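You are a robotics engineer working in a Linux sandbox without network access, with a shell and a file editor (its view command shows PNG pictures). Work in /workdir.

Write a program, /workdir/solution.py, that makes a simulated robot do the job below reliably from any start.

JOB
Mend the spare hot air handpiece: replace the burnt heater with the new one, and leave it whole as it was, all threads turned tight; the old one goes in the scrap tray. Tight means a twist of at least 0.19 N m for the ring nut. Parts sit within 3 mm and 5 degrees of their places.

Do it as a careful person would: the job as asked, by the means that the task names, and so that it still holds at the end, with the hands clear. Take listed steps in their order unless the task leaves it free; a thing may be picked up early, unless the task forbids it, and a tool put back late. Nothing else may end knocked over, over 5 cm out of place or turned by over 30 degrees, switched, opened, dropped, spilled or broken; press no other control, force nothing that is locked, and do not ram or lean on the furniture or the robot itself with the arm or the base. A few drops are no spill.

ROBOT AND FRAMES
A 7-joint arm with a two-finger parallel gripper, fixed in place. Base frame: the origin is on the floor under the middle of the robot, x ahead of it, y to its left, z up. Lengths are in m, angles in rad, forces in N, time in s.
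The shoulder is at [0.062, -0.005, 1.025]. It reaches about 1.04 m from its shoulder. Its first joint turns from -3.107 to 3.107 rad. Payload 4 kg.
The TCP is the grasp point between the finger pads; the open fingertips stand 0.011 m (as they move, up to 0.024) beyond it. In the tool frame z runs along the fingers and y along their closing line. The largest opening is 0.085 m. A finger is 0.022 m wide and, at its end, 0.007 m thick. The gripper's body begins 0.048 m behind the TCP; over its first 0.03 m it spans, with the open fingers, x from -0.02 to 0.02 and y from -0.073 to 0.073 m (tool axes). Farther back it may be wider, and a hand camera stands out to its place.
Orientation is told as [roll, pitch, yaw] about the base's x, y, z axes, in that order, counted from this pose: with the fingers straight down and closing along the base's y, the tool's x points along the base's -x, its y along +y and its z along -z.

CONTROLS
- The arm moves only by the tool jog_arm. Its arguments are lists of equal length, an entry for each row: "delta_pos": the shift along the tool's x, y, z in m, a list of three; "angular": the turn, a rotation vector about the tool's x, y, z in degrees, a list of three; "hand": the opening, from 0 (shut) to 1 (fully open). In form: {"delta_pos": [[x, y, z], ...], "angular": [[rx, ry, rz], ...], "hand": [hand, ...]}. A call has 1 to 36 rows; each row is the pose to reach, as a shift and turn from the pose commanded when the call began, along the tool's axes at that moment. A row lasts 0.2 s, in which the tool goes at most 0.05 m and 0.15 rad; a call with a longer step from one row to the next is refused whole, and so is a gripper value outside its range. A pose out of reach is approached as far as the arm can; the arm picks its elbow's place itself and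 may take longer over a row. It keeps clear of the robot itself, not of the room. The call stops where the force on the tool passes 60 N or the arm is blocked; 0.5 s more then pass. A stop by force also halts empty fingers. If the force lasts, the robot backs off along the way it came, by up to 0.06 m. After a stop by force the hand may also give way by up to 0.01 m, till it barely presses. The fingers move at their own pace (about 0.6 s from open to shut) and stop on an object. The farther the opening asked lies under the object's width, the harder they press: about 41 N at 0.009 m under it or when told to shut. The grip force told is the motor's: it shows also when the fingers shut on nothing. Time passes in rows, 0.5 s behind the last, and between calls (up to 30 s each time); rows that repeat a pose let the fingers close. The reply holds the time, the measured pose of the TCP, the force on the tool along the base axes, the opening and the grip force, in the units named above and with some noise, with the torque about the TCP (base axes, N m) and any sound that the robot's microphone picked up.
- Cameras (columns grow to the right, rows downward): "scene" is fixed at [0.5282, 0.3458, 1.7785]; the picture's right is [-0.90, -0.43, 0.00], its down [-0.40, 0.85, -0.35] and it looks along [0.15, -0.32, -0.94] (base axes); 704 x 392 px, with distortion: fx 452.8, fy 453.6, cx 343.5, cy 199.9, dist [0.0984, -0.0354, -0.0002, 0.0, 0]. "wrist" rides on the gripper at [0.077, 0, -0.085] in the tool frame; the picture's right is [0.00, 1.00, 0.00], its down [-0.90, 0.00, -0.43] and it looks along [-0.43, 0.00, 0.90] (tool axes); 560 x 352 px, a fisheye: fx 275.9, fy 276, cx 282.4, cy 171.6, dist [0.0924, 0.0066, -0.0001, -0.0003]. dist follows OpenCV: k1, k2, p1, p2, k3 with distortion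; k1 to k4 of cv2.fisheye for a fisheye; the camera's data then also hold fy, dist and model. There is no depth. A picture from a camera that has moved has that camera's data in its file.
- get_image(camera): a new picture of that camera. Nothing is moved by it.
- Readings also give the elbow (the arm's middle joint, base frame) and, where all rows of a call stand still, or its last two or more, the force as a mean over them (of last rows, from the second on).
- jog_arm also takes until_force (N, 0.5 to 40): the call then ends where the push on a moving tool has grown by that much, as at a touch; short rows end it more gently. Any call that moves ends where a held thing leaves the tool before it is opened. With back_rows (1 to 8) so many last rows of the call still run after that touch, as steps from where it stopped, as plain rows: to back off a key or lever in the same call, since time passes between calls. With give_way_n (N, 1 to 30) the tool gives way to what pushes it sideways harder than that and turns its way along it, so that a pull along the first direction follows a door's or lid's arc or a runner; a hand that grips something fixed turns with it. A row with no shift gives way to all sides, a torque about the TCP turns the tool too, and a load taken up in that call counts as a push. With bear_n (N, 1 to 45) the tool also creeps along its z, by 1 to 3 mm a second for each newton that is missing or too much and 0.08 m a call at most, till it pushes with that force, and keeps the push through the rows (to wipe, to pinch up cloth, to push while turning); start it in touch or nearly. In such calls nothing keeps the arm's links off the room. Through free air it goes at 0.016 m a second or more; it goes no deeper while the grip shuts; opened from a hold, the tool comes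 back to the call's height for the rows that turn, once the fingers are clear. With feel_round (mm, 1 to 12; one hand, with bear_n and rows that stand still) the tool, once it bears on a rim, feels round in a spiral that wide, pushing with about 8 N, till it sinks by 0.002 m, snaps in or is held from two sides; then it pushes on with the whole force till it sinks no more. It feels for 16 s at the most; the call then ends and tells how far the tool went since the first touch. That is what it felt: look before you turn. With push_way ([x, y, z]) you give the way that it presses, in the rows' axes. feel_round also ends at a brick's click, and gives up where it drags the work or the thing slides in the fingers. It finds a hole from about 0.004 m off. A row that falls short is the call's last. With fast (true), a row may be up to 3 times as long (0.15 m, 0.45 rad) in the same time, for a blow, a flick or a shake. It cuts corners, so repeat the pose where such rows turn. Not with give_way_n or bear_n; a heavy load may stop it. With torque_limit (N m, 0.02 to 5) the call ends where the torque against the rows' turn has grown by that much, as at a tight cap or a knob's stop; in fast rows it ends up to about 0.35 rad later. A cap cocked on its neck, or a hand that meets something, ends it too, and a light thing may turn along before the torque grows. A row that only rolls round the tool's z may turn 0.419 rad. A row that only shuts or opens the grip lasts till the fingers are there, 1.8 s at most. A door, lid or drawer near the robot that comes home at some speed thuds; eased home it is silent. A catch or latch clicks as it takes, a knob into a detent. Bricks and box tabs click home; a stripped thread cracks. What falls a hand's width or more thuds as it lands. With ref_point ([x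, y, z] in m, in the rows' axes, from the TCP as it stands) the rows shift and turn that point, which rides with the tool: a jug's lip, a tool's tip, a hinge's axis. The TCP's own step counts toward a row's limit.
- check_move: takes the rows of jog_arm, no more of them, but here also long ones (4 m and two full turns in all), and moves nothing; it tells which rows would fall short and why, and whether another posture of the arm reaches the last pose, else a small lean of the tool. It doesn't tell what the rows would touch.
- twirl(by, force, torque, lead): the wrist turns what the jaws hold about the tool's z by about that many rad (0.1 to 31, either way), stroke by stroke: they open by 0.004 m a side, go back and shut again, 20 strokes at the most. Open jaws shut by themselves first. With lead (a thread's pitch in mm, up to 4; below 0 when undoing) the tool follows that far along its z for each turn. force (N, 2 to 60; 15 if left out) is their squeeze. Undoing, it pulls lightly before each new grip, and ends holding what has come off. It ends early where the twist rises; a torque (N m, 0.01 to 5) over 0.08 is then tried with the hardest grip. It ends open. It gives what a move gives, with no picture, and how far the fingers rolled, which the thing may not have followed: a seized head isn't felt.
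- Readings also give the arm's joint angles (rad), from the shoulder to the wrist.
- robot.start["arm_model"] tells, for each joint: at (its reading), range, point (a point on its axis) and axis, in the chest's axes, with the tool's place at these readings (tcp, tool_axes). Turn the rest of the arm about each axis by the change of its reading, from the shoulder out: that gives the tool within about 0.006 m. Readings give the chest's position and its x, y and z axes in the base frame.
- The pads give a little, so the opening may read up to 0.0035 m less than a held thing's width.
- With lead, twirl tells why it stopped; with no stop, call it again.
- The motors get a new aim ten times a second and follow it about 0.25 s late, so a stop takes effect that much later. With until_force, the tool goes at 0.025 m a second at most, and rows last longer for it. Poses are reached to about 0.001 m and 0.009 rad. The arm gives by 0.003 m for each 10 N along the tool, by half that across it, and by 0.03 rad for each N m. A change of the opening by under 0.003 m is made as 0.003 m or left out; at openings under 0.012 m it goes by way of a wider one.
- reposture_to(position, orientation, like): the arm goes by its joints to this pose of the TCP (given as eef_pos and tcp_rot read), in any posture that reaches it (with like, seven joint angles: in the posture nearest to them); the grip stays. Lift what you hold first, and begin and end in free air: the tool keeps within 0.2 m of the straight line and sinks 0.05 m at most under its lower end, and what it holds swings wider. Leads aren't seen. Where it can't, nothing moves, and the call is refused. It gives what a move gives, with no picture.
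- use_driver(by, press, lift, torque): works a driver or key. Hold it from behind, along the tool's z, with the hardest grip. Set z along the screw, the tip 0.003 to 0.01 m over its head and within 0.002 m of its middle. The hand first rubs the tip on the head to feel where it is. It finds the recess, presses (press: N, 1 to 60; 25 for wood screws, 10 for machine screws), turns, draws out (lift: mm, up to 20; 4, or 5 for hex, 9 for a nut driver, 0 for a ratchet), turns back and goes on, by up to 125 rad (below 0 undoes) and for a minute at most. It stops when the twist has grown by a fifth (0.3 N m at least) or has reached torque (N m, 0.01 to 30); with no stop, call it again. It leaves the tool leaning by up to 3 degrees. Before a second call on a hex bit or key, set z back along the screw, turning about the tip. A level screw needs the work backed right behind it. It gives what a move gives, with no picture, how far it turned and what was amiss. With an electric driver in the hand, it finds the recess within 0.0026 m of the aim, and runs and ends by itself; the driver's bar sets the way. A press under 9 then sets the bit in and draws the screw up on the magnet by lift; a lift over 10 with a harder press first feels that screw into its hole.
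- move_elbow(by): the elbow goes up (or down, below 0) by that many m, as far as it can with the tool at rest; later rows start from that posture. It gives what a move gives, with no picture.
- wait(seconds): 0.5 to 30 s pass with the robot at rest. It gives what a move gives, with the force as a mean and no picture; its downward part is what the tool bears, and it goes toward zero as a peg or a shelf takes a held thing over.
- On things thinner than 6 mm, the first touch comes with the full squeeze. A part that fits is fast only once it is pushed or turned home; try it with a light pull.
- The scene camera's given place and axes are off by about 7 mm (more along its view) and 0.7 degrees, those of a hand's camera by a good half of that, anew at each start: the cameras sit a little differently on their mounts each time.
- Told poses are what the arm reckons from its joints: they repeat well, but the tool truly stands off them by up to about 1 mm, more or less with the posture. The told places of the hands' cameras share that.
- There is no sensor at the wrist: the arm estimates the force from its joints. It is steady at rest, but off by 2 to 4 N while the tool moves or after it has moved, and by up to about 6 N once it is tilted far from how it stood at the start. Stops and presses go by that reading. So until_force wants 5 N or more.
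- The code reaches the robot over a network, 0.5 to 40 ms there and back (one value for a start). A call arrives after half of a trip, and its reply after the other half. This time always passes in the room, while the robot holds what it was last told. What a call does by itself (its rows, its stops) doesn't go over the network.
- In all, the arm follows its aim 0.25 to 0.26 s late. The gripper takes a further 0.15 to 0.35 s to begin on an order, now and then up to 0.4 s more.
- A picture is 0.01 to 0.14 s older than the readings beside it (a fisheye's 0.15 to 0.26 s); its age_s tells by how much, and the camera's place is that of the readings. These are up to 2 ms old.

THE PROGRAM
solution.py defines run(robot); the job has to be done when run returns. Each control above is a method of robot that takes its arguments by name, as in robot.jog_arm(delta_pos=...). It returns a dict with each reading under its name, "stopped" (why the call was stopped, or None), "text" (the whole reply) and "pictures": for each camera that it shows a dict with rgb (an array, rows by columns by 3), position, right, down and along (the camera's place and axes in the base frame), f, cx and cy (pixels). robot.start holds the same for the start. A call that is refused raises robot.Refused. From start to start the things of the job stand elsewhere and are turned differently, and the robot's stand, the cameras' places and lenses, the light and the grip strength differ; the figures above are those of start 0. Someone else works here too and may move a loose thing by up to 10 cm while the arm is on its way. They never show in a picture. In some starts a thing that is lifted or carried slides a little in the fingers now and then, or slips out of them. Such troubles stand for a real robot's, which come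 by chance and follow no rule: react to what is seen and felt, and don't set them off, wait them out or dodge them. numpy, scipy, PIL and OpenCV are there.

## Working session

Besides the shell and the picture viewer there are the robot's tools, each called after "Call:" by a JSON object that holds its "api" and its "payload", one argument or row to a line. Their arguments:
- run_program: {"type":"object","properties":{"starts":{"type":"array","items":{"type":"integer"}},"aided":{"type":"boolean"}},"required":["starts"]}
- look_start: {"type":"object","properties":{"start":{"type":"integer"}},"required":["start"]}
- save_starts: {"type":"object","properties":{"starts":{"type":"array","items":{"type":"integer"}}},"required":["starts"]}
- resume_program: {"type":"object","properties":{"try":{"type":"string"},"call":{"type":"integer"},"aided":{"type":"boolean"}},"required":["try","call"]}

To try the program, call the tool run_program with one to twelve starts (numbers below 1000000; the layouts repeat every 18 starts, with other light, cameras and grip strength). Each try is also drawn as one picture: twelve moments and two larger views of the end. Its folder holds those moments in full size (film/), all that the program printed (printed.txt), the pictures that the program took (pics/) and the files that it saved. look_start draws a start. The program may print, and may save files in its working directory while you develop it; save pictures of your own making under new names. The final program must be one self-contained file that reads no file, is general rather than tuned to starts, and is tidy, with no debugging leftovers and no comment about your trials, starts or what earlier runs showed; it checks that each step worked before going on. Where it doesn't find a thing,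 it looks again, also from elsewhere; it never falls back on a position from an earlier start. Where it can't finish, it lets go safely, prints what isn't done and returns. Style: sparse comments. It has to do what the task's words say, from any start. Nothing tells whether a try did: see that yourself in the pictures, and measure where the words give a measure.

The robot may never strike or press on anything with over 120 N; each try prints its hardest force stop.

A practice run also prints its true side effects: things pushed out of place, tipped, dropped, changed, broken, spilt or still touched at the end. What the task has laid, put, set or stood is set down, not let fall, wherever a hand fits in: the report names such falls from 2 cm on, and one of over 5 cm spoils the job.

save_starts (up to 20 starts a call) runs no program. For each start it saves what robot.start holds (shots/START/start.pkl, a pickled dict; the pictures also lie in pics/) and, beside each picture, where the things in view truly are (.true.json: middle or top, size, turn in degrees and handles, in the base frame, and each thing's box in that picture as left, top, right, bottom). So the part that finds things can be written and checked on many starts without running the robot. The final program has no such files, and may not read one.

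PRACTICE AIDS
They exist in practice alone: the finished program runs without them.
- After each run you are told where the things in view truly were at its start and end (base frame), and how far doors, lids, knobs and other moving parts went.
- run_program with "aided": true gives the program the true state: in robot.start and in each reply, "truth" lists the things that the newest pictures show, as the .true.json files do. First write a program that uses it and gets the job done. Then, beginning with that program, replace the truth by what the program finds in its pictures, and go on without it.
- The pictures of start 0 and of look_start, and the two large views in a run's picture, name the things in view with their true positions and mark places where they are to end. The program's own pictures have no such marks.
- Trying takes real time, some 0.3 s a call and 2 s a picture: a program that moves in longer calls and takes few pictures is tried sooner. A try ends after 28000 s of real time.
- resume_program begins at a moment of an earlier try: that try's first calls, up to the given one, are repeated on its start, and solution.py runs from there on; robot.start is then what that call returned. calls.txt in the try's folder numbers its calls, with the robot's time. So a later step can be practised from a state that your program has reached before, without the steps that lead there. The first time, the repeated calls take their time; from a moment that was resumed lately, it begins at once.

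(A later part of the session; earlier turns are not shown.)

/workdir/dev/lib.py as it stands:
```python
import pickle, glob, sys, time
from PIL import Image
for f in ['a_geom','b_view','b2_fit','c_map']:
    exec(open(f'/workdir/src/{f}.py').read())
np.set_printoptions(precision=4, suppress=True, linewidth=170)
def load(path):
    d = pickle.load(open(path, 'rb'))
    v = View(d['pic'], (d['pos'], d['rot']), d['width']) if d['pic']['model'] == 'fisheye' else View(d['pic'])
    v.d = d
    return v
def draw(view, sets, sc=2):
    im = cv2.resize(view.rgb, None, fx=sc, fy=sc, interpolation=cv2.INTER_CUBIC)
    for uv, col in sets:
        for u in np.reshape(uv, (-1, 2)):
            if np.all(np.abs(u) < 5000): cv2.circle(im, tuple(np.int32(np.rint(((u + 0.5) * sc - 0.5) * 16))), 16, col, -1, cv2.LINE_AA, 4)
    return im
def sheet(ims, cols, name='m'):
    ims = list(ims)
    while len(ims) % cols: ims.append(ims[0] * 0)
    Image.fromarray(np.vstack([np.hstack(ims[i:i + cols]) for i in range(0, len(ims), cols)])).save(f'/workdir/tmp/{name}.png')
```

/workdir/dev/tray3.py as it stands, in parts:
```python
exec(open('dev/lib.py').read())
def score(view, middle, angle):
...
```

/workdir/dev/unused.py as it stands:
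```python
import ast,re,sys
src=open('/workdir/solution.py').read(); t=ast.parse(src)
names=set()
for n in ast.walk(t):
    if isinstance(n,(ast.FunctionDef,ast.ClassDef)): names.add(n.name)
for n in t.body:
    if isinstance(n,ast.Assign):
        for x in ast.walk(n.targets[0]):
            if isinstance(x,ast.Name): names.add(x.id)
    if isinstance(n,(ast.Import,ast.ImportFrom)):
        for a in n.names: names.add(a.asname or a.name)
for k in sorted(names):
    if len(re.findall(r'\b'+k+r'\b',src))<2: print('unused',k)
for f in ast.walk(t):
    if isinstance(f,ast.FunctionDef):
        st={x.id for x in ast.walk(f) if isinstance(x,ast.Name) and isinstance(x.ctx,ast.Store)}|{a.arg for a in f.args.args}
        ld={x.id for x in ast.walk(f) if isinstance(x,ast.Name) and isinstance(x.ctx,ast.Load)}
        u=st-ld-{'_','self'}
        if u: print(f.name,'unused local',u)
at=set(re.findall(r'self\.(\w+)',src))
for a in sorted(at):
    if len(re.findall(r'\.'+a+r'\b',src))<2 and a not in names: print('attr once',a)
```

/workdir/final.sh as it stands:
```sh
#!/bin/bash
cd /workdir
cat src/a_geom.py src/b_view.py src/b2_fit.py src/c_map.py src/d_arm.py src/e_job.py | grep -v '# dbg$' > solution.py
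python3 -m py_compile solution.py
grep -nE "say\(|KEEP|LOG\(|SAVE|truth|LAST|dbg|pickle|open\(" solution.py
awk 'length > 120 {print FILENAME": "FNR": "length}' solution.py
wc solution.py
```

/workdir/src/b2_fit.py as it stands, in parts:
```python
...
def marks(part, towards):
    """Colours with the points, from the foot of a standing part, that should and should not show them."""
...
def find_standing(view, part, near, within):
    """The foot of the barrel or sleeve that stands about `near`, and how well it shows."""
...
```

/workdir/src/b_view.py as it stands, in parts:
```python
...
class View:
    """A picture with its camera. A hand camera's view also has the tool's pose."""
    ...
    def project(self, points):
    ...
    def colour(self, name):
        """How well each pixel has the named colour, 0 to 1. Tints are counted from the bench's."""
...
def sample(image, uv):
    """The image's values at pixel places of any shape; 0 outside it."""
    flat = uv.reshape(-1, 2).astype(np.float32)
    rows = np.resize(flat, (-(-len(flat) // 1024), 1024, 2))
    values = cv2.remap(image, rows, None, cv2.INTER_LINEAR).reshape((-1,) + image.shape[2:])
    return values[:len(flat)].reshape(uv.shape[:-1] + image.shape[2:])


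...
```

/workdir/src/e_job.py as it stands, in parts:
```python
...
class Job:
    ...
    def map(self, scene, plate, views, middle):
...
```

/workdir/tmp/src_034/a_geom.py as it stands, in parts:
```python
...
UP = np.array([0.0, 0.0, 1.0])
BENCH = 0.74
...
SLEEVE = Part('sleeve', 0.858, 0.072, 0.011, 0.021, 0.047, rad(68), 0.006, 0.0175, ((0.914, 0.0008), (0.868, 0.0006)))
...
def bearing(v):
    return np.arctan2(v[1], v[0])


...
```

```bash
cd /workdir; for d in runs/038_*; do echo "== $d"; grep -E "\] twist" $d/log.txt | awk '{printf "%s(%s) ", $(NF-1), $NF} END {print ""}'; grep -cE "\] hop" $d/log.txt; grep -E "SLID|MOVED|SLIPPED|FAIL|search|!!" $d/log.txt | grep -v "stopped\|heard" | cut -c1-160 | head -8; done; cat runs/038_start112/log.txt | cut -c1-170 | sed -n '20,140p'
```

```text
== runs/038_start105
-0.0117(16.9) 0.0374(17.5) 0.3028(20.2) 0.2712(19.0) 0.3302(20.8) 
3
== runs/038_start110
0.1275(19.3) 0.0896(19.7) 0.374(19.3) 0.4615(20.4) 
3
== runs/038_start112
-0.0016(19.7) 0.1048(20.5) 0.4938(18.3) 0.4857(18.0) 
11
[ 189.4|07] SLID attempt steel barrel [-5.2 -0.6 -0.6] tilt 0.8 0.0248
[ 193.3|08] SLID park steel barrel [-6.2  0.2 -0.1] tilt 0.8 0.0248
== runs/038_start113
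0.0191(18.8) 0.0379(19.3) 0.3886(20.2) 0.4299(19.6) 
3
== runs/038_start114
-0.0701(19.5) -0.0117(19.1) 0.2323(20.3) 0.3253(19.9) 0.3325(31.7) 
3
[ 212.0|11] SLID attempt mica sleeve [-1.   0.  -0.1] tilt 1.9 0.0204
[ 215.8|12] SLID park mica sleeve [-0.9 -0.2 -0.5] tilt 1.8 0.0204
== runs/038_start115
-0.0941(25.5) 0.0178(20.4) 0.3836(19.8) 0.419(20.0) 
18
[ 274.5|20] SLID pick_heater burnt heater [-16.3  83.6 -25.5] tilt 0.1 0.0156
[ 360.6|30] SLID hover mica sleeve [-2.5  0.1 -0.2] tilt 3.6 0.02
== runs/038_start200
0.0272(20.3) 0.0304(20.7) 0.2718(21.2) 0.3474(21.0) 0.3797(21.1) 
4
== runs/038_start203
-0.0818(16.8) -0.0362(17.5) 0.3389(18.8) 0.3768(21.4) 
3
== runs/038_start205
-0.0567(18.4) 0.0611(20.2) 0.3428(21.7) 0.454(22.2) 
5
[ 275.5|20] SLID pick_heater burnt heater [-16.   83.5 -34.6] tilt 0.2 0.0161
== runs/038_start206
-0.0701(17.8) 0.0387(17.3) 0.1951(18.6) 0.2559(22.3) 0.2899(22.1) 0.3335(22.6) 
3
[ 254.4|16] SLID scrap_old_heater burnt heater [-3.5 -0.1  1.7] tilt -0.8 0.0152
[ 280.9|20] SLID pick_heater new heater [-2.7 -0.3  3.1] tilt 5.3 0.0155
[ 283.5|21] SLID pick_heater new heater [-2.8  0.2  2.2] tilt 5.3 0.0155
[ 338.8|26] SLID hover new heater [-2.1  0.4 -1. ] tilt -0.2 0.0155
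== runs/038_start207
-0.0525(29.6) -0.0811(30.3) 0.5541(28.8) 0.5401(28.7) 
3
== runs/038_start210
0.0598(17.6) 0.028(18.2) 0.4519(18.1) 0.3808(17.6) 
3
[ 214.8|11] park [ 0.7239 -0.1661  0.74  ] 105.0
[ 218.8|12] held park mica sleeve [ 0.5 -0.5 -0.3] tilt -0.2 0.0208
[ 223.1|12] stands [ 0.7239 -0.1663  0.7395] [3.7, -0.9, 1.6]
[ 227.0|13] parked [ 0.7239 -0.1663  0.74  ] mica sleeve [0.725, -0.166, 0.771] 0
[ 227.0|13] KEEP open call 113
[ 238.2|14] held take burnt heater [ 0.  -0.9  0.4] tilt -0.1 0.0157
   !! 239.7 heard: pop [0.5996, -0.0776, 0.8981] 0.0157
[ 241.9|15] held attempt burnt heater [-0.2 -0.9  0.6] tilt -0.2 0.0157
[ 258.6|16] held scrap_old_heater burnt heater [ 0.2 -0.7  0.4] tilt 0.4 0.0157
[ 258.6|16] tray [0.7161 0.0615 0.74  ] 0.8837 scrap tray [0.718, 0.066, 0.755] 0
[ 263.1|16] laid [-0.0001  0.0008  0.007 ]
[ 267.4|17] laid new heater [0.521, -0.024, 0.749] 93; burnt heater [0.716, 0.064, 0.753] 93; scrap tray [0.718, 0.065, 0.755] 0
[ 267.4|17] KEEP scrapped call 139
[ 267.4|17] grip 0.0 0.027 0.041
   posture 272.0 [ 0.492  0.74   0.749  1.709 -0.435  0.951  1.433] [0.0302 0.6439 0.     1.6898 0.1502 0.8878 0.9048]
[ 275.5|19] study Lying(middle=array([ 0.5221, -0.0257,  0.749 ]), axis=array([ 0.5166,  0.8548, -0.0499]), agreement=np.float64(0.9122023809523809)) new heater [0.521, -
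[ 275.5|19] fits Lying(middle=array([ 0.5215, -0.0249,  0.7491]), axis=array([ 0.5333,  0.8446, -0.0486]), agreement=np.float64(0.6108630952380952)) Lying(middle=array([ 
[ 275.5|19] grip 0.0 0.027 0.041
[ 282.8|19] at heater [ 0.0956  0.2653 -0.4364] [0.7, 0.8, 0.9]
[ 285.4|20] held pick_heater new heater [0.1 0.5 0.1] tilt 0.2 0.0157
[ 288.2|21] held pick_heater new heater [-0.5  0.3 -0.7] tilt 0.2 0.0157
[ 288.2|21] hold 0.0428 0.0066 84.8785
[ 304.1|22] held hover new heater [ 0.  -1.1  0.7] tilt -0.3 0.0152
[ 310.0|22] hop [0. 0.] [ -0.2726  -0.2175 847.2943] False
   !! 312.6 heard: snap [0.5968, -0.0712, 0.8886] 0.0157
[ 312.6|22] pressed [ 0.8806 -0.9903  0.005 ] True
[ 315.8|22] KEEP heater call 171
[ 319.3|23] fetch sleeve 0.13 [-0.14  0.18  0.  ] 0.9287 mica sleeve [0.725, -0.166, 0.771] 0
[ 322.1|24] fetch sleeve 0 [0.8928 1.0319 0.    ] 0.996 mica sleeve [0.725, -0.166, 0.771] 0
[ 329.1|25] held take mica sleeve [ 0.5 -0.2 -0.3] tilt -0.3 0.0208
[ 333.9|26] held hover mica sleeve [ 0.1 -1.3  0.2] tilt -0.3 0.0208
[ 345.2|26] hop [0. 0.] [  0.0603   0.1127 858.3222] True
[ 350.5|27] back mica sleeve [0.604, -0.086, 0.89] 0; air guide [0.604, -0.086, 0.923] 0; new heater [0.605, -0.086, 0.88] 0
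[ 350.5|27] KEEP sleeve call 203
[ 355.0|28] fetch barrel 0.13 [ 0.72 -1.   -0.  ] 0.7365 steel barrel [0.563, -0.205, 0.791] 0
[ 357.9|29] fetch barrel 0 [ 0.6513  1.0359 -0.    ] 0.804 steel barrel [0.563, -0.205, 0.791] 0
[ 366.7|30] held take steel barrel [ 0.   0.3 -1.1] tilt -0.1 0.0248
[ 371.7|31] held hover steel barrel [ 0.5 -1.2 -1.3] tilt -0.2 0.0248
[ 376.7|31] hop [0. 0.] [ -0.9313   0.3529 920.4072] True
[ 381.7|31] hop [0. 0.] [  0.2671   0.1422 920.3918] True
[ 391.3|31] hop [-0.2 -0.2] [ -0.2477  -0.6737 857.4072] True
[ 397.2|31] hop [-0.2  0. ] [ -0.2183  -0.133  857.5917] True
[ 402.1|31] hop [ 0.4 -0.1] [ -0.2705  -0.2853 857.5279] True
   !! 407.6 heard: pop [0.602, -0.0816, 0.9331] 0.0248
[ 409.0|31] hop [ 0.6 -0.1] [  0.6844  -0.4002 857.6194] False
[ 419.3|31] hop [-1.1 -0.2] [ -1.1687  -0.8009 844.6991] False
[ 425.0|32] back steel barrel [0.605, -0.086, 0.896] 0; new heater [0.605, -0.086, 0.881] 0
[ 434.0|33] held take steel barrel [ 0.  -1.5  0.5] tilt -0.4 0.0248
[ 442.0|34] held attempt steel barrel [ 0.1 -0.6  0.1] tilt -0.4 0.0248
[ 442.0|34] park [ 0.4839 -0.1261  0.74  ] 125.0
[ 445.9|35] held park steel barrel [-0.2 -0.4  0.5] tilt -0.4 0.0248
[ 450.0|35] stands [ 0.4833 -0.1263  0.7408] [4.9, -1.2, -0.4]
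[ 454.5|36] parked [ 0.4833 -0.1263  0.74  ] steel barrel [0.484, -0.126, 0.791] 0
[ 461.5|37] held take mica sleeve [ 1.5 -1.7  0.8] tilt -0.3 0.0208
[ 467.3|38] held attempt mica sleeve [ 1.7 -0.8  1.1] tilt -0.2 0.0208
[ 467.3|38] park [ 0.7239 -0.1661  0.74  ] 105.0
[ 471.2|39] held park mica sleeve [ 1.2 -0.7  1. ] tilt -0.1 0.0208
[ 475.5|39] stands [ 0.7237 -0.1661  0.7386] [2.7, -1.2, 1.6]
[ 479.6|40] parked [ 0.7237 -0.1661  0.74  ] mica sleeve [0.724, -0.167, 0.771] 0
[ 479.6|40] KEEP scrapped call 329
[ 486.9|41] held take new heater [ 1.  -0.7  1.3] tilt -0.0 0.0152
   !! 489.5 heard: snap [0.5998, -0.0768, 0.8845] 0.0152
[ 489.5|41] pressed [ 0.3577  0.1164 -1.4291] True
[ 492.3|41] KEEP heater call 337
[ 495.5|42] fetch sleeve 0.13 [-0.1739 -0.8435  0.    ] 0.9387 mica sleeve [0.724, -0.167, 0.771] 0
[ 498.4|43] fetch sleeve 0 [ 0.704 -0.416 -0.   ] 0.9916 mica sleeve [0.724, -0.167, 0.771] 0
[ 505.4|44] held take mica sleeve [ 0.5 -1.4  0.9] tilt -0.1 0.0208
[ 510.1|45] held hover mica sleeve [-0.4 -0.8  1.1] tilt -0.1 0.0208
[ 518.6|45] hop [0. 0.] [ -0.1658  -0.094  858.6109] True
[ 523.7|46] back mica sleeve [0.605, -0.086, 0.89] 0; air guide [0.605, -0.086, 0.923] 0; new heater [0.605, -0.086, 0.88] 0
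[ 523.7|46] KEEP sleeve call 366
[ 526.5|47] fetch barrel 0.13 [ 1.3111 -1.5852 -0.    ] 0.7917 steel barrel [0.484, -0.126, 0.791] 0
[ 529.4|48] fetch barrel 0 [ 1.9273 -0.5636  0.    ] 0.8368 steel barrel [0.484, -0.126, 0.791] 0
[ 535.2|49] held take steel barrel [ 0.  -0.8 -0.1] tilt -0.1 0.0248
[ 540.1|50] held hover steel barrel [ 0.8 -0.9  0.6] tilt -0.2 0.0248
[ 552.4|50] hop [0. 0.] [ -0.1846  -0.4476 844.6963] True
[ 559.4|51] back steel barrel [0.605, -0.086, 0.896] 0; new heater [0.605, -0.086, 0.88] 0
[ 559.4|51] KEEP barrel call 398
[ 568.3|51] done 0.1944 None -0.23 -0.0552 35.8 0.8563
[ 575.7|51] done 0.3889 None -0.09 0.0342 20.0 0.853
[ 583.4|51] done 0.5833 None -0.22 -0.1376 19.7 0.8528
[ 598.0|51] holds [[-0.12, -0.05, -0.07, -0.02, -0.2, -0.13, -0.19, -0.23, -0.19, -0.15], [0.02, -0.07, -0.09, -0.2, -0.16, -0.14, 0.0, -0.02, -0.07, -0.15]]
[ 599.5|51] done 0.7778 None -0.2 -0.132 16.8 0.853
[ 614.5|51] holds [[-0.09, -0.17, -0.17, -0.15, -0.25, -0.18, -0.06, -0.05, -0.1, -0.14], [-0.18, -0.2, -0.13, -0.01, -0.24, -0.19, -0.01, -0.24, -0.1, -0.05]]
[ 616.0|51] done 0.9722 None -0.26 -0.1896 20.4 0.855
[ 622.6|51] done 1.1667 None -0.16 -0.1856 20.0 0.8539
[ 629.5|51] done 1.3611 None -0.32 -0.3775 21.1 0.8532
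[ 636.3|51] done 1.5556 None -0.11 -0.3667 20.1 0.8534
[ 643.3|51] done 1.75 None -0.25 -0.0658 19.9 0.8528
[ 649.9|51] done 1.9444 None -0.18 0.0343 17.8 0.8522
[ 656.6|51] done 2.1389 None -0.18 0.0594 20.3 0.8521
[ 663.4|51] done 2.3333 None -0.37 -0.0445 20.4 0.8515
[ 670.3|51] done 2.5278 None -0.25 -0.3666 20.5 0.8509
[ 677.3|51] done 2.7222 None -0.1 -0.1698 20.6 0.851
[ 691.1|51] holds [[-0.1, -0.07, -0.02, -0.06, -0.09, -0.27, -0.17, -0.26, -0.25, -0.3], [-0.19, -0.08, -0.12, 0.05, -0.11, -0.16, -0.02, -0.2, 0.01, -0.11]]
[ 691.1|51] twist -0.0016 19.7
[ 692.6|51] done 2.9167 None -0.32 -0.279 19.9 0.8503
[ 706.0|51] holds [[-0.02, -0.06, -0.05, -0.11, -0.22, -0.12, -0.02, 0.16, 0.05, 0.01], [0.0, -0.11, -0.1, -0.09, 0.02, 0.13, 0.01, 0.16, -0.06, 0.05]]
[ 706.0|51] twist 0.1048 20.5
[ 707.5|51] done 3.1111 None 0.3 0.4227 17.7 0.8513
[ 723.0|51] holds [[0.23, 0.44, 0.72, 0.47, 0.4, 0.41, 0.13, 0.26, 0.17, -0.08], [0.16, 0.51, 0.73, 0.59, 0.61, 0.61, 0.37, 0.23, 0.33, 0.1]]
[ 723.0|51] twist 0.4938 18.3
[ 725.0|51] done 3.3056 None 0.23 0.5177 17.9 0.8502
[ 740.5|51] holds [[-0.08, 0.47, 0.51, 0.55, 0.59, 0.56, 0.34, 0.28, 0.25, 0.02], [0.2, 0.45, 0.53, 0.56, 0.61, 0.59, 0.17, 0.32, 0.17, 0.14]]
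[ 740.5|51] twist 0.4857 18.0
[ 746.3|52] end -0.0002 True steel barrel [0.605, -0.086, 0.896] 0; heat guard [0.605, -0.086, 0.879] 0; new heater [0.605, -0.086, 0.88] 0; ring nut [0.605, -0.086, 0.84
```

```bash
cd /workdir && cat runs/038_start115/log.txt | cut -c1-150 | grep -vE "done|holds|KEEP|undone|centre" | sed -n '20,120p'; echo; grep -E "hop|pop|snap|hold " runs/038_start205/log.txt | grep -v holds | cut -c1-150
```

```text
[ 227.8|14] held take burnt heater [ 0.  -0.4  0. ] tilt -0.2 0.0152
   !! 229.3 heard: pop [0.6252, -0.0477, 0.8979] 0.0152
[ 231.5|15] held attempt burnt heater [-0.7 -0.1 -0.4] tilt -0.1 0.0152
[ 249.3|16] held scrap_old_heater burnt heater [-0.6 -0.6  0.4] tilt 0.1 0.0152
[ 249.3|16] tray [0.6344 0.115  0.74  ] 0.8561 scrap tray [0.631, 0.119, 0.755] 0
[ 253.7|16] laid [0.0003 0.002  0.0066]
[ 257.7|17] laid new heater [0.692, 0.048, 0.749] 93; burnt heater [0.635, 0.117, 0.753] 93; scrap tray [0.631, 0.119, 0.755] 0
[ 257.7|17] grip 40.0 0.027 0.041
   posture 260.8 [ 0.511  0.773  0.492  1.578 -0.257  0.543 -2.314] [ 0.2198  0.7382  0.      1.5635  0.4033  0.5648 -2.8466]
[ 264.1|19] study Lying(middle=array([0.6911, 0.0492, 0.749 ]), axis=array([-0.6253, -0.7788, -0.0493]), agreement=np.float64(0.7708333333333334)) new
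[ 264.1|19] fits Lying(middle=array([0.6918, 0.0482, 0.749 ]), axis=array([-0.6386, -0.768 , -0.049 ]), agreement=np.float64(0.6547619047619048)) Lyin
[ 264.1|19] grip 43.6 0.027 0.035
[ 271.8|19] at heater [-0.4353 -0.1421 -0.3428] [0.3, 1.3, 0.3]
[ 274.5|20] held pick_heater new heater [-0.  -1.  -0.9] tilt 0.1 0.0156
[ 274.5|20] SLID pick_heater burnt heater [-16.3  83.6 -25.5] tilt 0.1 0.0156
[ 277.1|21] held pick_heater new heater [-0.2 -0.4 -0.4] tilt 0.1 0.0156
[ 277.1|21] hold 0.0335 0.0031 95.2448
[ 297.1|21] laid [-0.0011 -0.     -0.0007]
[ 300.6|21] grip 5.0 0.027 0.041
[ 306.3|23] study Lying(middle=array([ 0.5092, -0.2376,  0.749 ]), axis=array([-0.6563,  0.7529, -0.0493]), agreement=np.float64(0.8392857142857143)) 
[ 306.3|23] fits Lying(middle=array([ 0.5088, -0.2378,  0.7492]), axis=array([-0.654 ,  0.7549, -0.0492]), agreement=np.float64(0.8206845238095237)) L
[ 306.3|23] grip 0.0 0.027 0.041
[ 312.8|23] at heater [-1.0115  0.017  -0.4413] [0.7, -0.2, -0.1]
[ 315.5|24] held pick_heater new heater [-1.1  0.  -0.8] tilt 0.2 0.0156
[ 318.1|25] held pick_heater new heater [-0.3 -0.5 -0.4] tilt 0.2 0.0156
[ 318.1|25] hold 0.043 0.0071 85.2014
   posture 325.0 [-0.681  0.164 -0.82   1.7   -1.445  0.323  1.698] [ 0.027   0.0987  0.      1.7176 -1.5516  0.4576  1.715 ]
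[ 333.9|26] held hover new heater [ 0.2 -0.3 -0.1] tilt -0.1 0.0156
[ 337.9|26] hop [0. 0.] [ -0.1706   0.3438 847.4499] False
   !! 340.5 heard: snap [0.6219, -0.0427, 0.8886] 0.0156
[ 340.5|26] pressed [ 0.4764 -0.8402 -0.1772] True
[ 346.3|27] fetch sleeve 0.13 [ 0.3273 -0.2     0.    ] 0.9591 mica sleeve [0.49, -0.057, 0.771] 0
[ 349.1|28] fetch sleeve 0 [-0.4375  0.8875 -0.    ] 0.9971 mica sleeve [0.49, -0.057, 0.771] 0
[ 355.2|29] held take mica sleeve [ 0.4 -0.2 -0.2] tilt -0.2 0.0204
[ 360.6|30] SLID hover mica sleeve [-2.5  0.1 -0.2] tilt 3.6 0.02
[ 368.9|30] hop [0. 0.] [ -0.6469   0.4196 861.087 ] True
   !! 370.6 heard: pop [0.6277, -0.0517, 0.9113] 0.02
   !! 371.6 heard: snap [0.6272, -0.0518, 0.9116] 0.02
[ 375.8|31] back mica sleeve [0.63, -0.056, 0.889] 0; air guide [0.63, -0.056, 0.923] 0; new heater [0.63, -0.057, 0.88] 0
[ 378.4|32] fetch barrel 0.13 [ 0.  -1.6  0. ] 0.8583 steel barrel [0.53, -0.138, 0.791] 0
[ 381.2|33] fetch barrel 0 [-0.36  0.26  0.  ] 0.8727 steel barrel [0.53, -0.138, 0.791] 0
[ 387.7|34] held take steel barrel [-0.  -0.3  0.7] tilt -0.1 0.0244
[ 392.6|35] held hover steel barrel [0.3 0.2 0.9] tilt -0.3 0.0244
[ 397.4|35] hop [0. 0.] [  0.1275  -0.5356 929.7982] True
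[ 402.2|35] hop [-0.3  0.3] [  0.1674   0.1629 929.8051] True
[ 406.2|35] hop [-1.3 -0. ] [ -1.3561  -0.2068 930.0091] True
   !! 410.9 heard: pop [0.6274, -0.0527, 0.9964] 0.0244
   !! 411.7 heard: snap [0.6275, -0.0528, 0.9962] 0.0244
[ 412.4|35] hop [ 1.8 -0. ] [  1.113   -0.1803 920.9932] True
[ 416.3|35] hop [ 2. -0.] [  1.4893  -0.1652 920.8266] True
[ 422.1|35] hop [2.2 0.1] [  2.1586  -0.2121 920.889 ] True
[ 429.6|35] hop [1.9 0.4] [  1.1382  -0.3397 920.9049] True
   !! 433.1 heard: pop [0.6271, -0.0523, 0.9963] 0.0244
[ 434.5|35] hop [2.  0.4] [  1.3828   0.066  920.9049] False
[ 440.2|35] hop [2.4 0.3] [  1.9018  -0.3922 920.9179] False
[ 446.9|35] hop [0.2 0.5] [  0.1556   0.3696 920.7898] False
[ 451.8|35] hop [2.3 0.4] [  2.0048  -0.1962 920.8345] False
[ 456.6|35] hop [2.2 0.6] [  1.5341   0.1697 920.7898] False
[ 464.2|35] hop [2.6 0.4] [  2.5389   0.315  920.9981] False
[ 470.0|35] hop [0.9 0.9] [  1.0181   0.6289 921.109 ] False
[ 473.1|35] park [ 0.5299 -0.137   0.74  ] 125.0
[ 476.9|36] held park steel barrel [ 0.  -0.1 -0. ] tilt -0.2 0.0244
[ 481.0|36] stands [ 0.5291 -0.1371  0.7402] [-1.2, -0.5, -0.4]
[ 485.0|37] parked [ 0.5291 -0.1371  0.74  ] steel barrel [0.529, -0.138, 0.791] 0
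[ 492.9|38] held take mica sleeve [ 0.5  0.4 -0.5] tilt -0.1 0.0204
[ 498.8|39] held attempt mica sleeve [ 0.   0.1 -0.4] tilt -0.1 0.0204
[ 498.8|39] park [ 0.7499 -0.097   0.74  ] 105.0
[ 502.6|40] held park mica sleeve [-0.  -0.2 -0.4] tilt -0.2 0.0204
[ 506.8|40] stands [ 0.7502 -0.0972  0.7399] [-0.6, -1.0, -0.2]
[ 510.9|41] parked [ 0.7502 -0.0972  0.74  ] mica sleeve [0.75, -0.097, 0.771] 0
   !! 517.7 heard: snap [0.6251, -0.0484, 0.8865] 0.0156
[ 518.7|42] held take new heater [-0. -0.  0.] tilt -0.3 0.0156
[ 524.9|43] fetch sleeve 0.13 [-0.2364 -1.0909  0.    ] 0.9392 mica sleeve [0.75, -0.097, 0.771] 0
[ 527.7|44] fetch sleeve 0 [-0.3172 -0.069  -0.    ] 0.9876 mica sleeve [0.75, -0.097, 0.771] 0
[ 533.3|45] held take mica sleeve [ 0.5  0.2 -0.2] tilt -0.1 0.0204
[ 538.2|46] held hover mica sleeve [ 0.  -0.2  0.3] tilt -0.0 0.0204
[ 545.7|46] hop [0. 0.] [  0.3786  -0.567  857.8943] True
[ 552.6|47] back mica sleeve [0.63, -0.057, 0.89] 0; air guide [0.63, -0.057, 0.923] 0; new heater [0.63, -0.057, 0.88] 0
[ 555.1|48] fetch barrel 0.13 [ 0.  -1.4 -0. ] 0.8494 steel barrel [0.529, -0.138, 0.791] 0
[ 558.0|49] fetch barrel 0 [-0.5333 -0.1333  0.    ] 0.8847 steel barrel [0.529, -0.138, 0.791] 0
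[ 563.3|50] held take steel barrel [0.  0.3 0.8] tilt -0.1 0.0244
[ 568.2|51] held hover steel barrel [ 0.1 -0.5  0.8] tilt -0.1 0.0244
[ 578.3|51] hop [0. 0.] [ -0.3474  -0.2255 844.9083] True
[ 584.9|52] back steel barrel [0.63, -0.058, 0.896] 0; new heater [0.63, -0.057, 0.88] 0
[ 715.4|52] twist -0.0941 25.5
[ 730.9|52] twist 0.0178 20.4
[ 746.4|52] twist 0.3836 19.8
[ 761.9|52] twist 0.419 20.0
[ 768.2|53] end -0.0004 True steel barrel [0.63, -0.058, 0.896] 0; heat guard [0.63, -0.057, 0.879] 0; new heater [0.63, -0.057, 0.88] 0; ring nut [0.

   !! 230.7 heard: pop [0.6257, -0.049, 0.8968] 0.0151
[ 278.1|21] hold 0.0353 0.0012 90.0097
[ 310.5|25] hold 0.0426 0.0067 85.163
[ 337.3|26] hop [0. 0.] [ -0.3265  -0.3565 846.8385] False
   !! 339.9 heard: snap [0.6223, -0.0429, 0.8883] 0.0151
   !! 366.5 heard: pop [0.6281, -0.0529, 0.9241] 0.0199
   !! 367.2 heard: snap [0.6279, -0.0532, 0.923] 0.0199
   !! 368.3 heard: pop [0.6282, -0.0527, 0.9206] 0.0199
   !! 369.0 heard: snap [0.6284, -0.0531, 0.9205] 0.0199
   !! 369.9 heard: pop [0.628, -0.0519, 0.9208] 0.0199
[ 369.9|30] hop [0. 0.] [  0.01    -0.421  871.2624] False
   !! 370.6 heard: snap [0.628, -0.053, 0.9242] 0.0199
   !! 371.4 heard: pop [0.6274, -0.0522, 0.9241] 0.0199
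[ 376.6|30] hop [-0.   0.2] [ -0.3059   0.6495 859.0124] False
   !! 412.1 heard: snap [0.6256, -0.0488, 0.8865] 0.0151
[ 443.0|40] hop [0. 0.] [  0.1741   0.0685 857.7166] True
[ 476.1|45] hop [0. 0.] [  0.1972  -0.1719 845.3005] True
```

```bash
cd /workdir && ./final.sh && python3 dev/unused.py && cp solution.py tmp/solution_039.py
```

```text
 1490  8399 69084 solution.py
unused run
```

Call:
{"api": "run_program", "payload": {
  "starts": [302,303,304,305,306,307,308,309,310,311,312,313],
  "aided": false
}}

```text
start 302: the program ran to its end; ended at 536 s after 303 calls; force stops 0; side effects: none; picture: runs/039_start302/film.png
truly, at the start (base frame, m): steel barrel middle [0.355, -0.436, 0.896], turned 180.0 degrees; heat guard middle [0.355, -0.436, 0.879], turned 180.0 degrees; new heater middle [0.411, -0.561, 0.749], turned -38.0 degrees; ring nut middle [0.355, -0.436, 0.849], turned 180.0 degrees; air nozzle middle [0.355, -0.436, 0.953], turned 180.0 degrees; scrap top [0.563, -0.322, 0.744], turned 144.0 degrees; scrap tray middle [0.563, -0.322, 0.755], turned 144.0 degrees
truly, at the end (base frame, m): steel barrel middle [0.354, -0.436, 0.896], turned 178.0 degrees; heat guard middle [0.355, -0.436, 0.879], turned -121.0 degrees; ring nut middle [0.355, -0.436, 0.849], turned -121.0 degrees; air nozzle middle [0.354, -0.436, 0.953], turned 178.0 degrees; burnt heater middle [0.559, -0.326, 0.754], turned 41.0 degrees; scrap top [0.563, -0.323, 0.744], turned 144.0 degrees; scrap tray middle [0.563, -0.323, 0.755], turned 144.0 degrees; heater stand middle [0.555, -0.456, 0.748], turned 180.0 degrees; leaflet middle [0.358, -0.762, 0.873], turned -180.0 degrees
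Done: the heater is replaced, and the ring nut holds a twist of about 0.40 N m.

start 303: the program ran to its end; ended at 540 s after 296 calls; force stops 0; side effects: none; picture: runs/039_start303/film.png
truly, at the start (base frame, m): steel barrel middle [0.665, 0.049, 0.896], turned -135.0 degrees; heat guard middle [0.665, 0.049, 0.879], turned -135.0 degrees; new heater middle [0.729, 0.126, 0.749], turned -63.0 degrees; ring nut middle [0.665, 0.049, 0.849], turned -135.0 degrees; air nozzle middle [0.665, 0.049, 0.953], turned -135.0 degrees; scrap top [0.634, 0.222, 0.744], turned -129.0 degrees
truly, at the end (base frame, m): steel barrel middle [0.665, 0.049, 0.896], turned -134.0 degrees; heat guard middle [0.665, 0.049, 0.879], turned -98.0 degrees; ring nut middle [0.665, 0.049, 0.849], turned -98.0 degrees; air nozzle middle [0.665, 0.049, 0.953], turned -134.0 degrees; burnt heater middle [0.642, 0.222, 0.753], turned 142.0 degrees; scrap top [0.635, 0.222, 0.744], turned -129.0 degrees; scrap tray middle [0.635, 0.222, 0.755], turned -129.0 degrees; heater stand middle [0.821, 0.176, 0.748], turned -135.0 degrees; leaflet middle [0.804, -0.121, 0.873], turned -152.0 degrees
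Done: the heater is replaced, and the ring nut holds a twist of about 0.37 N m.

start 304: the program ran to its end; ended at 381 s after 199 calls; force stops 0; side effects: none; picture: runs/039_start304/film.png
truly, at the start (base frame, m): steel barrel middle [0.665, -0.022, 0.896], turned -135.0 degrees; heat guard middle [0.665, -0.022, 0.879], turned -135.0 degrees; new heater middle [0.783, 0.209, 0.749], turned 30.0 degrees; ring nut middle [0.665, -0.022, 0.849], turned -135.0 degrees; air nozzle middle [0.665, -0.022, 0.953], turned -135.0 degrees; scrap top [0.644, 0.209, 0.744], turned -134.0 degrees
truly, at the end (base frame, m): mica sleeve middle [0.525, -0.022, 0.771], turned -135.0 degrees; air guide middle [0.525, -0.022, 0.805], turned -135.0 degrees; steel barrel middle [0.565, -0.102, 0.791], turned -142.0 degrees; heat guard middle [0.566, -0.102, 0.783], turned -80.0 degrees; new heater middle [0.665, -0.022, 0.88], turned 134.0 degrees; ring nut middle [0.565, -0.102, 0.752], turned -78.0 degrees; air nozzle middle [0.565, -0.102, 0.848], turned -142.0 degrees; burnt heater middle [0.643, 0.21, 0.754], turned 139.0 degrees; scrap top [0.644, 0.209, 0.744], turned -134.0 degrees; scrap tray middle [0.644, 0.209, 0.755], turned -134.0 degrees
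Stopped: the sleeve is not to be seen. Not done: put the handpiece together and tighten the ring nut.

start 305: the program ran to its end; ended at 528 s after 289 calls; force stops 0; side effects: none; picture: runs/039_start305/film.png
truly, at the start (base frame, m): steel barrel middle [0.665, 0.12, 0.896], turned -135.0 degrees; heat guard middle [0.665, 0.12, 0.879], turned -135.0 degrees; new heater middle [0.615, 0.231, 0.749], turned 50.0 degrees; ring nut middle [0.665, 0.12, 0.849], turned -135.0 degrees; air nozzle middle [0.665, 0.12, 0.953], turned -135.0 degrees; scrap top [0.707, 0.357, 0.744], turned -131.0 degrees
truly, at the end (base frame, m): steel barrel middle [0.666, 0.12, 0.896], turned -136.0 degrees; heat guard middle [0.665, 0.12, 0.879], turned -113.0 degrees; ring nut middle [0.665, 0.12, 0.849], turned -113.0 degrees; air nozzle middle [0.666, 0.12, 0.953], turned -136.0 degrees; burnt heater middle [0.713, 0.356, 0.754], turned 149.0 degrees; scrap top [0.708, 0.357, 0.744], turned -131.0 degrees; scrap tray middle [0.708, 0.357, 0.755], turned -131.0 degrees; heater stand middle [0.821, 0.247, 0.748], turned -135.0 degrees; leaflet middle [0.906, 0.004, 0.873], turned -147.0 degrees
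Done: the heater is replaced, and the ring nut holds a twist of about 0.40 N m.

start 306: the program ran to its end; ended at 569 s after 325 calls; force stops 0; side effects: none; picture: runs/039_start306/film.png
truly, at the start (base frame, m): steel barrel middle [0.701, -0.057, 0.896], turned -135.0 degrees; heat guard middle [0.701, -0.057, 0.879], turned -135.0 degrees; new heater middle [0.831, 0.002, 0.749], turned -107.0 degrees; ring nut middle [0.701, -0.057, 0.849], turned -135.0 degrees; air nozzle middle [0.701, -0.057, 0.953], turned -135.0 degrees; scrap top [0.754, 0.154, 0.744], turned -113.0 degrees
truly, at the end (base frame, m): steel barrel middle [0.701, -0.057, 0.896], turned -135.0 degrees; heat guard middle [0.701, -0.057, 0.879], turned -134.0 degrees; ring nut middle [0.701, -0.057, 0.849], turned -134.0 degrees; air nozzle middle [0.701, -0.057, 0.953], turned -135.0 degrees; burnt heater middle [0.755, 0.155, 0.754], turned 147.0 degrees; scrap top [0.754, 0.153, 0.744], turned -113.0 degrees; scrap tray middle [0.754, 0.153, 0.755], turned -113.0 degrees; heater stand middle [0.856, 0.07, 0.748], turned -135.0 degrees; leaflet middle [0.817, -0.267, 0.873], turned -144.0 degrees
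Done: the heater is replaced, and the ring nut holds a twist of about 0.37 N m.

start 307: the program ran to its end; ended at 553 s after 303 calls; force stops 0; side effects: none; picture: runs/039_start307/film.png
truly, at the start (base frame, m): steel barrel middle [0.595, -0.093, 0.896], turned -135.0 degrees; heat guard middle [0.595, -0.093, 0.879], turned -135.0 degrees; new heater middle [0.673, -0.174, 0.749], turned 5.0 degrees; ring nut middle [0.595, -0.093, 0.849], turned -135.0 degrees; air nozzle middle [0.595, -0.093, 0.953], turned -135.0 degrees; scrap top [0.629, 0.098, 0.744], turned -128.0 degrees
truly, at the end (base frame, m): steel barrel middle [0.594, -0.092, 0.896], turned -138.0 degrees; heat guard middle [0.595, -0.093, 0.879], turned -81.0 degrees; ring nut middle [0.595, -0.093, 0.849], turned -84.0 degrees; air nozzle middle [0.594, -0.092, 0.953], turned -138.0 degrees; burnt heater middle [0.635, 0.094, 0.754], turned 145.0 degrees; scrap tray middle [0.629, 0.098, 0.755], turned -128.0 degrees; heater stand middle [0.75, 0.035, 0.748], turned -135.0 degrees; leaflet middle [0.755, -0.358, 0.873], turned -139.0 degrees
Done: the heater is replaced, and the ring nut holds a twist of about 0.65 N m.

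start 308: the program ran to its end; ended at 580 s after 323 calls; force stops 0; side effects: none; picture: runs/039_start308/film.png
truly, at the start (base frame, m): steel barrel middle [0.63, -0.057, 0.896], turned -135.0 degrees; heat guard middle [0.63, -0.057, 0.879], turned -135.0 degrees; new heater middle [0.667, 0.019, 0.749], turned 49.0 degrees; ring nut middle [0.63, -0.057, 0.849], turned -135.0 degrees; air nozzle middle [0.63, -0.057, 0.953], turned -135.0 degrees; scrap top [0.659, 0.164, 0.744], turned -118.0 degrees
truly, at the end (base frame, m): steel barrel middle [0.631, -0.058, 0.896], turned -136.0 degrees; heat guard middle [0.63, -0.057, 0.879], turned -80.0 degrees; ring nut middle [0.63, -0.057, 0.849], turned -80.0 degrees; air nozzle middle [0.631, -0.058, 0.953], turned -136.0 degrees; burnt heater middle [0.667, 0.164, 0.754], turned 149.0 degrees; scrap tray middle [0.66, 0.164, 0.755], turned -118.0 degrees; heater stand middle [0.786, 0.07, 0.748], turned -135.0 degrees; leaflet middle [0.816, -0.202, 0.873], turned -126.0 degrees
Done: the heater is replaced, and the ring nut holds a twist of about 0.30 N m.

start 309: the program ran to its end; ended at 581 s after 317 calls; force stops 0; side effects: none; picture: runs/039_start309/film.png
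truly, at the start (base frame, m): steel barrel middle [0.63, -0.057, 0.896], turned -135.0 degrees; heat guard middle [0.63, -0.057, 0.879], turned -135.0 degrees; new heater middle [0.648, 0.07, 0.749], turned 102.0 degrees; ring nut middle [0.63, -0.057, 0.849], turned -135.0 degrees; air nozzle middle [0.63, -0.057, 0.953], turned -135.0 degrees; scrap top [0.732, 0.189, 0.744], turned -155.0 degrees
truly, at the end (base frame, m): steel barrel middle [0.63, -0.057, 0.896], turned -135.0 degrees; heat guard middle [0.63, -0.057, 0.879], turned -89.0 degrees; ring nut middle [0.63, -0.057, 0.849], turned -89.0 degrees; air nozzle middle [0.63, -0.057, 0.953], turned -135.0 degrees; burnt heater middle [0.731, 0.193, 0.754], turned 134.0 degrees; scrap top [0.731, 0.19, 0.744], turned -155.0 degrees; heater stand middle [0.786, 0.07, 0.748], turned -135.0 degrees; scrap tray middle [0.731, 0.19, 0.755], turned -155.0 degrees; leaflet middle [0.849, -0.232, 0.873], turned -129.0 degrees
Done: the heater is replaced, and the ring nut holds a twist of about 0.36 N m.

start 310: the program ran to its end; ended at 534 s after 299 calls; force stops 0; side effects: none; picture: runs/039_start310/film.png
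truly, at the start (base frame, m): steel barrel middle [0.605, -0.086, 0.896], turned 180.0 degrees; heat guard middle [0.605, -0.086, 0.879], turned 180.0 degrees; new heater middle [0.521, -0.024, 0.749], turned 153.0 degrees; ring nut middle [0.605, -0.086, 0.849], turned 180.0 degrees; air nozzle middle [0.605, -0.086, 0.953], turned 180.0 degrees; scrap top [0.718, 0.066, 0.744], turned 157.0 degrees
truly, at the end (base frame, m): steel barrel middle [0.605, -0.086, 0.896], turned -179.0 degrees; heat guard middle [0.605, -0.086, 0.879], turned -147.0 degrees; ring nut middle [0.605, -0.086, 0.849], turned -147.0 degrees; air nozzle middle [0.605, -0.086, 0.953], turned -179.0 degrees; burnt heater middle [0.722, 0.067, 0.754], turned 82.0 degrees; scrap top [0.719, 0.066, 0.744], turned 157.0 degrees; scrap tray middle [0.719, 0.066, 0.755], turned 157.0 degrees; heater stand middle [0.805, -0.106, 0.748], turned 180.0 degrees; leaflet middle [0.7, -0.33, 0.873], turned -165.0 degrees
Done: the heater is replaced, and the ring nut holds a twist of about 0.44 N m.

start 311: the program ran to its end; ended at 569 s after 307 calls; force stops 0; side effects: none; picture: runs/039_start311/film.png
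truly, at the start (base frame, m): steel barrel middle [0.665, 0.049, 0.896], turned -135.0 degrees; heat guard middle [0.665, 0.049, 0.879], turned -135.0 degrees; new heater middle [0.798, 0.07, 0.749], turned 57.0 degrees; ring nut middle [0.665, 0.049, 0.849], turned -135.0 degrees; air nozzle middle [0.665, 0.049, 0.953], turned -135.0 degrees; scrap top [0.711, 0.221, 0.744], turned -140.0 degrees
truly, at the end (base frame, m): steel barrel middle [0.665, 0.049, 0.896], turned -137.0 degrees; heat guard middle [0.665, 0.049, 0.879], turned -107.0 degrees; ring nut middle [0.665, 0.049, 0.849], turned -107.0 degrees; air nozzle middle [0.665, 0.049, 0.953], turned -137.0 degrees; burnt heater middle [0.703, 0.211, 0.754], turned 137.0 degrees; scrap top [0.71, 0.221, 0.744], turned -140.0 degrees; scrap tray middle [0.71, 0.221, 0.755], turned -140.0 degrees; heater stand middle [0.821, 0.176, 0.748], turned -135.0 degrees; leaflet middle [0.896, -0.082, 0.873], turned -140.0 degrees
Done: the heater is replaced, and the ring nut holds a twist of about 0.35 N m.

start 312: the program ran to its end; ended at 554 s after 292 calls; force stops 0; side effects: none; picture: runs/039_start312/film.png
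truly, at the start (base frame, m): steel barrel middle [0.63, -0.057, 0.896], turned -135.0 degrees; heat guard middle [0.63, -0.057, 0.879], turned -135.0 degrees; new heater middle [0.498, -0.03, 0.749], turned 93.0 degrees; ring nut middle [0.63, -0.057, 0.849], turned -135.0 degrees; air nozzle middle [0.63, -0.057, 0.953], turned -135.0 degrees; scrap top [0.659, 0.149, 0.744], turned -122.0 degrees
truly, at the end (base frame, m): steel barrel middle [0.63, -0.057, 0.896], turned -135.0 degrees; heat guard middle [0.63, -0.057, 0.879], turned -85.0 degrees; ring nut middle [0.63, -0.057, 0.849], turned -85.0 degrees; air nozzle middle [0.63, -0.057, 0.953], turned -135.0 degrees; burnt heater middle [0.657, 0.15, 0.753], turned 148.0 degrees; scrap top [0.659, 0.149, 0.744], turned -122.0 degrees; scrap tray middle [0.659, 0.149, 0.755], turned -122.0 degrees; heater stand middle [0.786, 0.07, 0.748], turned -135.0 degrees; leaflet middle [0.818, -0.172, 0.873], turned -149.0 degrees
Done: the heater is replaced, and the ring nut holds a twist of about 0.43 N m.

start 313: the program ran to its end; ended at 581 s after 321 calls; force stops 0; side effects: none; picture: runs/039_start313/film.png
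truly, at the start (base frame, m): steel barrel middle [0.63, -0.057, 0.896], turned -135.0 degrees; heat guard middle [0.63, -0.057, 0.879], turned -135.0 degrees; new heater middle [0.692, 0.048, 0.749], turned -129.0 degrees; ring nut middle [0.63, -0.057, 0.849], turned -135.0 degrees; air nozzle middle [0.63, -0.057, 0.953], turned -135.0 degrees; scrap top [0.631, 0.119, 0.744], turned -145.0 degrees
truly, at the end (base frame, m): steel barrel middle [0.63, -0.057, 0.896], turned -135.0 degrees; heat guard middle [0.63, -0.057, 0.879], turned -71.0 degrees; ring nut middle [0.63, -0.057, 0.849], turned -71.0 degrees; air nozzle middle [0.63, -0.057, 0.953], turned -135.0 degrees; burnt heater middle [0.631, 0.114, 0.753], turned 117.0 degrees; scrap top [0.631, 0.118, 0.744], turned -145.0 degrees; scrap tray middle [0.631, 0.118, 0.755], turned -145.0 degrees; heater stand middle [0.786, 0.07, 0.748], turned -135.0 degrees; leaflet middle [0.791, -0.261, 0.873], turned -144.0 degrees
Done: the heater is replaced, and the ring nut holds a twist of about 0.64 N m.
```

```bash
cd /workdir; ls runs/039_start304/pics | grep png; grep -n get_image runs/039_start304/calls.txt; cat runs/039_start304/pics/$(ls runs/039_start304/pics | grep json | tail -1)
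```

```text
000_scene.png
000_wrist.png
005_wrist.png
009_wrist.png
016_wrist.png
019_wrist.png
023_wrist.png
102_wrist.png
122_wrist.png
136_wrist.png
145_wrist.png
150_wrist.png
153_wrist.png
174_wrist.png
177_wrist.png
203_wrist.png
209_wrist.png
212_wrist.png
215_wrist.png
219_wrist.png
222_wrist.png
225_wrist.png
228_wrist.png
231_wrist.png
235_wrist.png
4:4 9.4 s get_image
7:7 12.7 s get_image
12:12 27.8 s get_image
15:15 30.3 s get_image
18:18 33.5 s get_image
78:78 191.6 s get_image
96:96 213.7 s get_image
108:108 240.7 s get_image
116:116 249.3 s get_image
120:120 256.9 s get_image
123:123 259.3 s get_image
142:142 289.3 s get_image
145:145 291.7 s get_image
169:169 333.1 s get_image
174:174 347.1 s get_image
177:177 350.6 s get_image
180:180 355.4 s get_image
183:183 358.9 s get_image
186:186 362.4 s get_image
189:189 367.3 s get_image
192:192 371.0 s get_image
195:195 374.4 s get_image
198:198 379.3 s get_image
{"position": [0.4589, 0.0475, 1.1118], "right": [0.7929, -0.6094, 0.0002], "down": [-0.5704, -0.742, 0.3522], "along": [-0.2145, -0.2793, -0.9359], "f": 275.9, "cx": 282.4, "cy": 171.6, "fy": 276.0, "dist": [0.0924, 0.0066, -0.0001, -0.0003], "model": "fisheye", "age_s": 0.216}
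```

View /workdir/runs/039_start304/film.png

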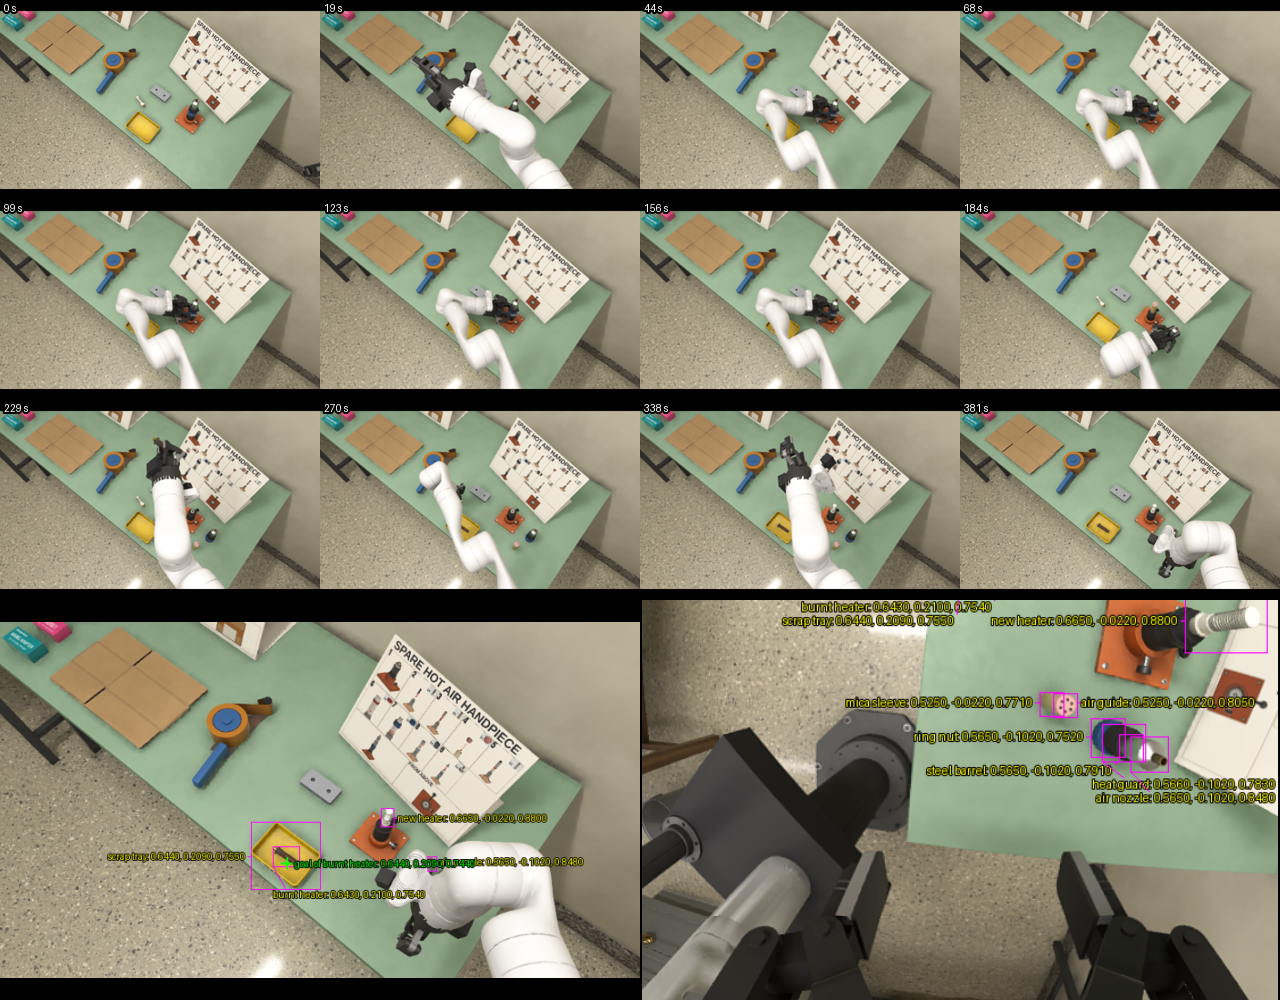

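```bash
cd /workdir && cat > dev/sl1.py <<'E'
exec(open('dev/lib.py').read())
import json
def loadpng(f):
    d=json.load(open(f.replace('.png','.json'))); d['rgb']=np.array(Image.open(f).convert('RGB')); return View(d)
foot=np.array([0.525,-0.022,BENCH]); ims=[]
for n in (122,203,209,212,215,219):
    v=loadpng(f'runs/039_start304/pics/{n}_wrist.png')
    at,s=find_standing(v,SLEEVE,foot,0.03)
    print(n,at,s)
    for name,on,off in marks(SLEEVE,bearing(v.p-at)):
        uv=v.project(at+np.array(on)); uo=v.project(at+np.array(off))
        print('  ',name,sample(v.colour(name),uv).mean(),sample(v.colour(name),uo).mean(),np.median(sample(v.tint,uv),axis=0),np.median(sample(v.soft,uv),axis=0))
    c=v.project(foot+0.036*UP).astype(int)
    crop=lambda im: cv2.resize(cv2.getRectSubPix(im,(160,160),tuple(map(float,c))),None,fx=1.7,fy=1.7)
    ims+= [crop(v.rgb), crop(np.uint8(255*np.dstack([v.colour('pink'),v.colour('tan'),v.colour('blue')])))]
sheet(ims,6)
E
python3 dev/sl1.py; grep -h "\] fetch sleeve" runs/03[0348]_*/log.txt | sed -E 's/.*fetch sleeve ([0-9.]+) \[.*\] ([0-9.]+) mica.*/\2 \1/' | sort -n | head -12
```

```text
122 [ 0.5212 -0.0226  0.74  ] 0.5372678
   tan 0.98961854 0.0 [-0.2396  0.2149 -0.3854] [175.6039 157.5356 100.2105]
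   pink 0.053510394 0.0 [-0.1777 -0.1427 -0.3159] [163.9687 158.3319 146.7265]
203 [ 0.5216 -0.0236  0.74  ] 0.45320463
   tan 0.82991517 0.0 [-0.2071  0.2112 -0.3559] [186.1073 173.2778 110.8479]
   pink 0.020327084 0.0 [-0.1378 -0.1619 -0.028 ] [228.5613 221.256  211.5591]
209 [ 0.5211 -0.0287  0.74  ] 0.13687465
   tan 0.0 0.0 [-0.0644  0.0151 -0.1672] [180.7245 194.1682 155.1616]
   pink 0.2561918 0.0 [-0.2063 -0.0984 -0.0654] [215.9662 197.5921 176.8548]
212 [ 0.5146 -0.018   0.74  ] 0.23784532
   tan 0.49398306 0.023613496 [-0.1638  0.1844 -0.4191] [174.3363 165.8061 112.6255]
   pink 0.0 0.0 [-0.1039 -0.1063  0.0346] [239.5402 253.9139 226.7335]
215 [ 0.5244 -0.0319  0.74  ] 0.32200307
   tan 0.45279583 0.0023330317 [-0.1797  0.1503 -0.2709] [183.9671 173.9142 120.3793]
   pink 0.19106607 0.0 [-0.1952 -0.0867 -0.0237] [211.1328 211.808  181.0218]
219 [ 0.5144 -0.0267  0.74  ] 0.33333105
   tan 0.5297184 0.016226022 [-0.1626  0.1716 -0.3946] [164.3114 152.1909 102.4269]
   pink 0.14887118 0.0 [-0.1227 -0.0521  0.0051] [212.3398 230.9592 190.1564]
0.781 0.13
0.8604 0.13
0.875 0.13
0.8803 0.13
0.8867 0.13
0.8924 0
0.9021 0.13
0.9047 0.13
0.9061 0.13
0.9089 0.13
0.9092 0.13
0.9122 0.13
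```

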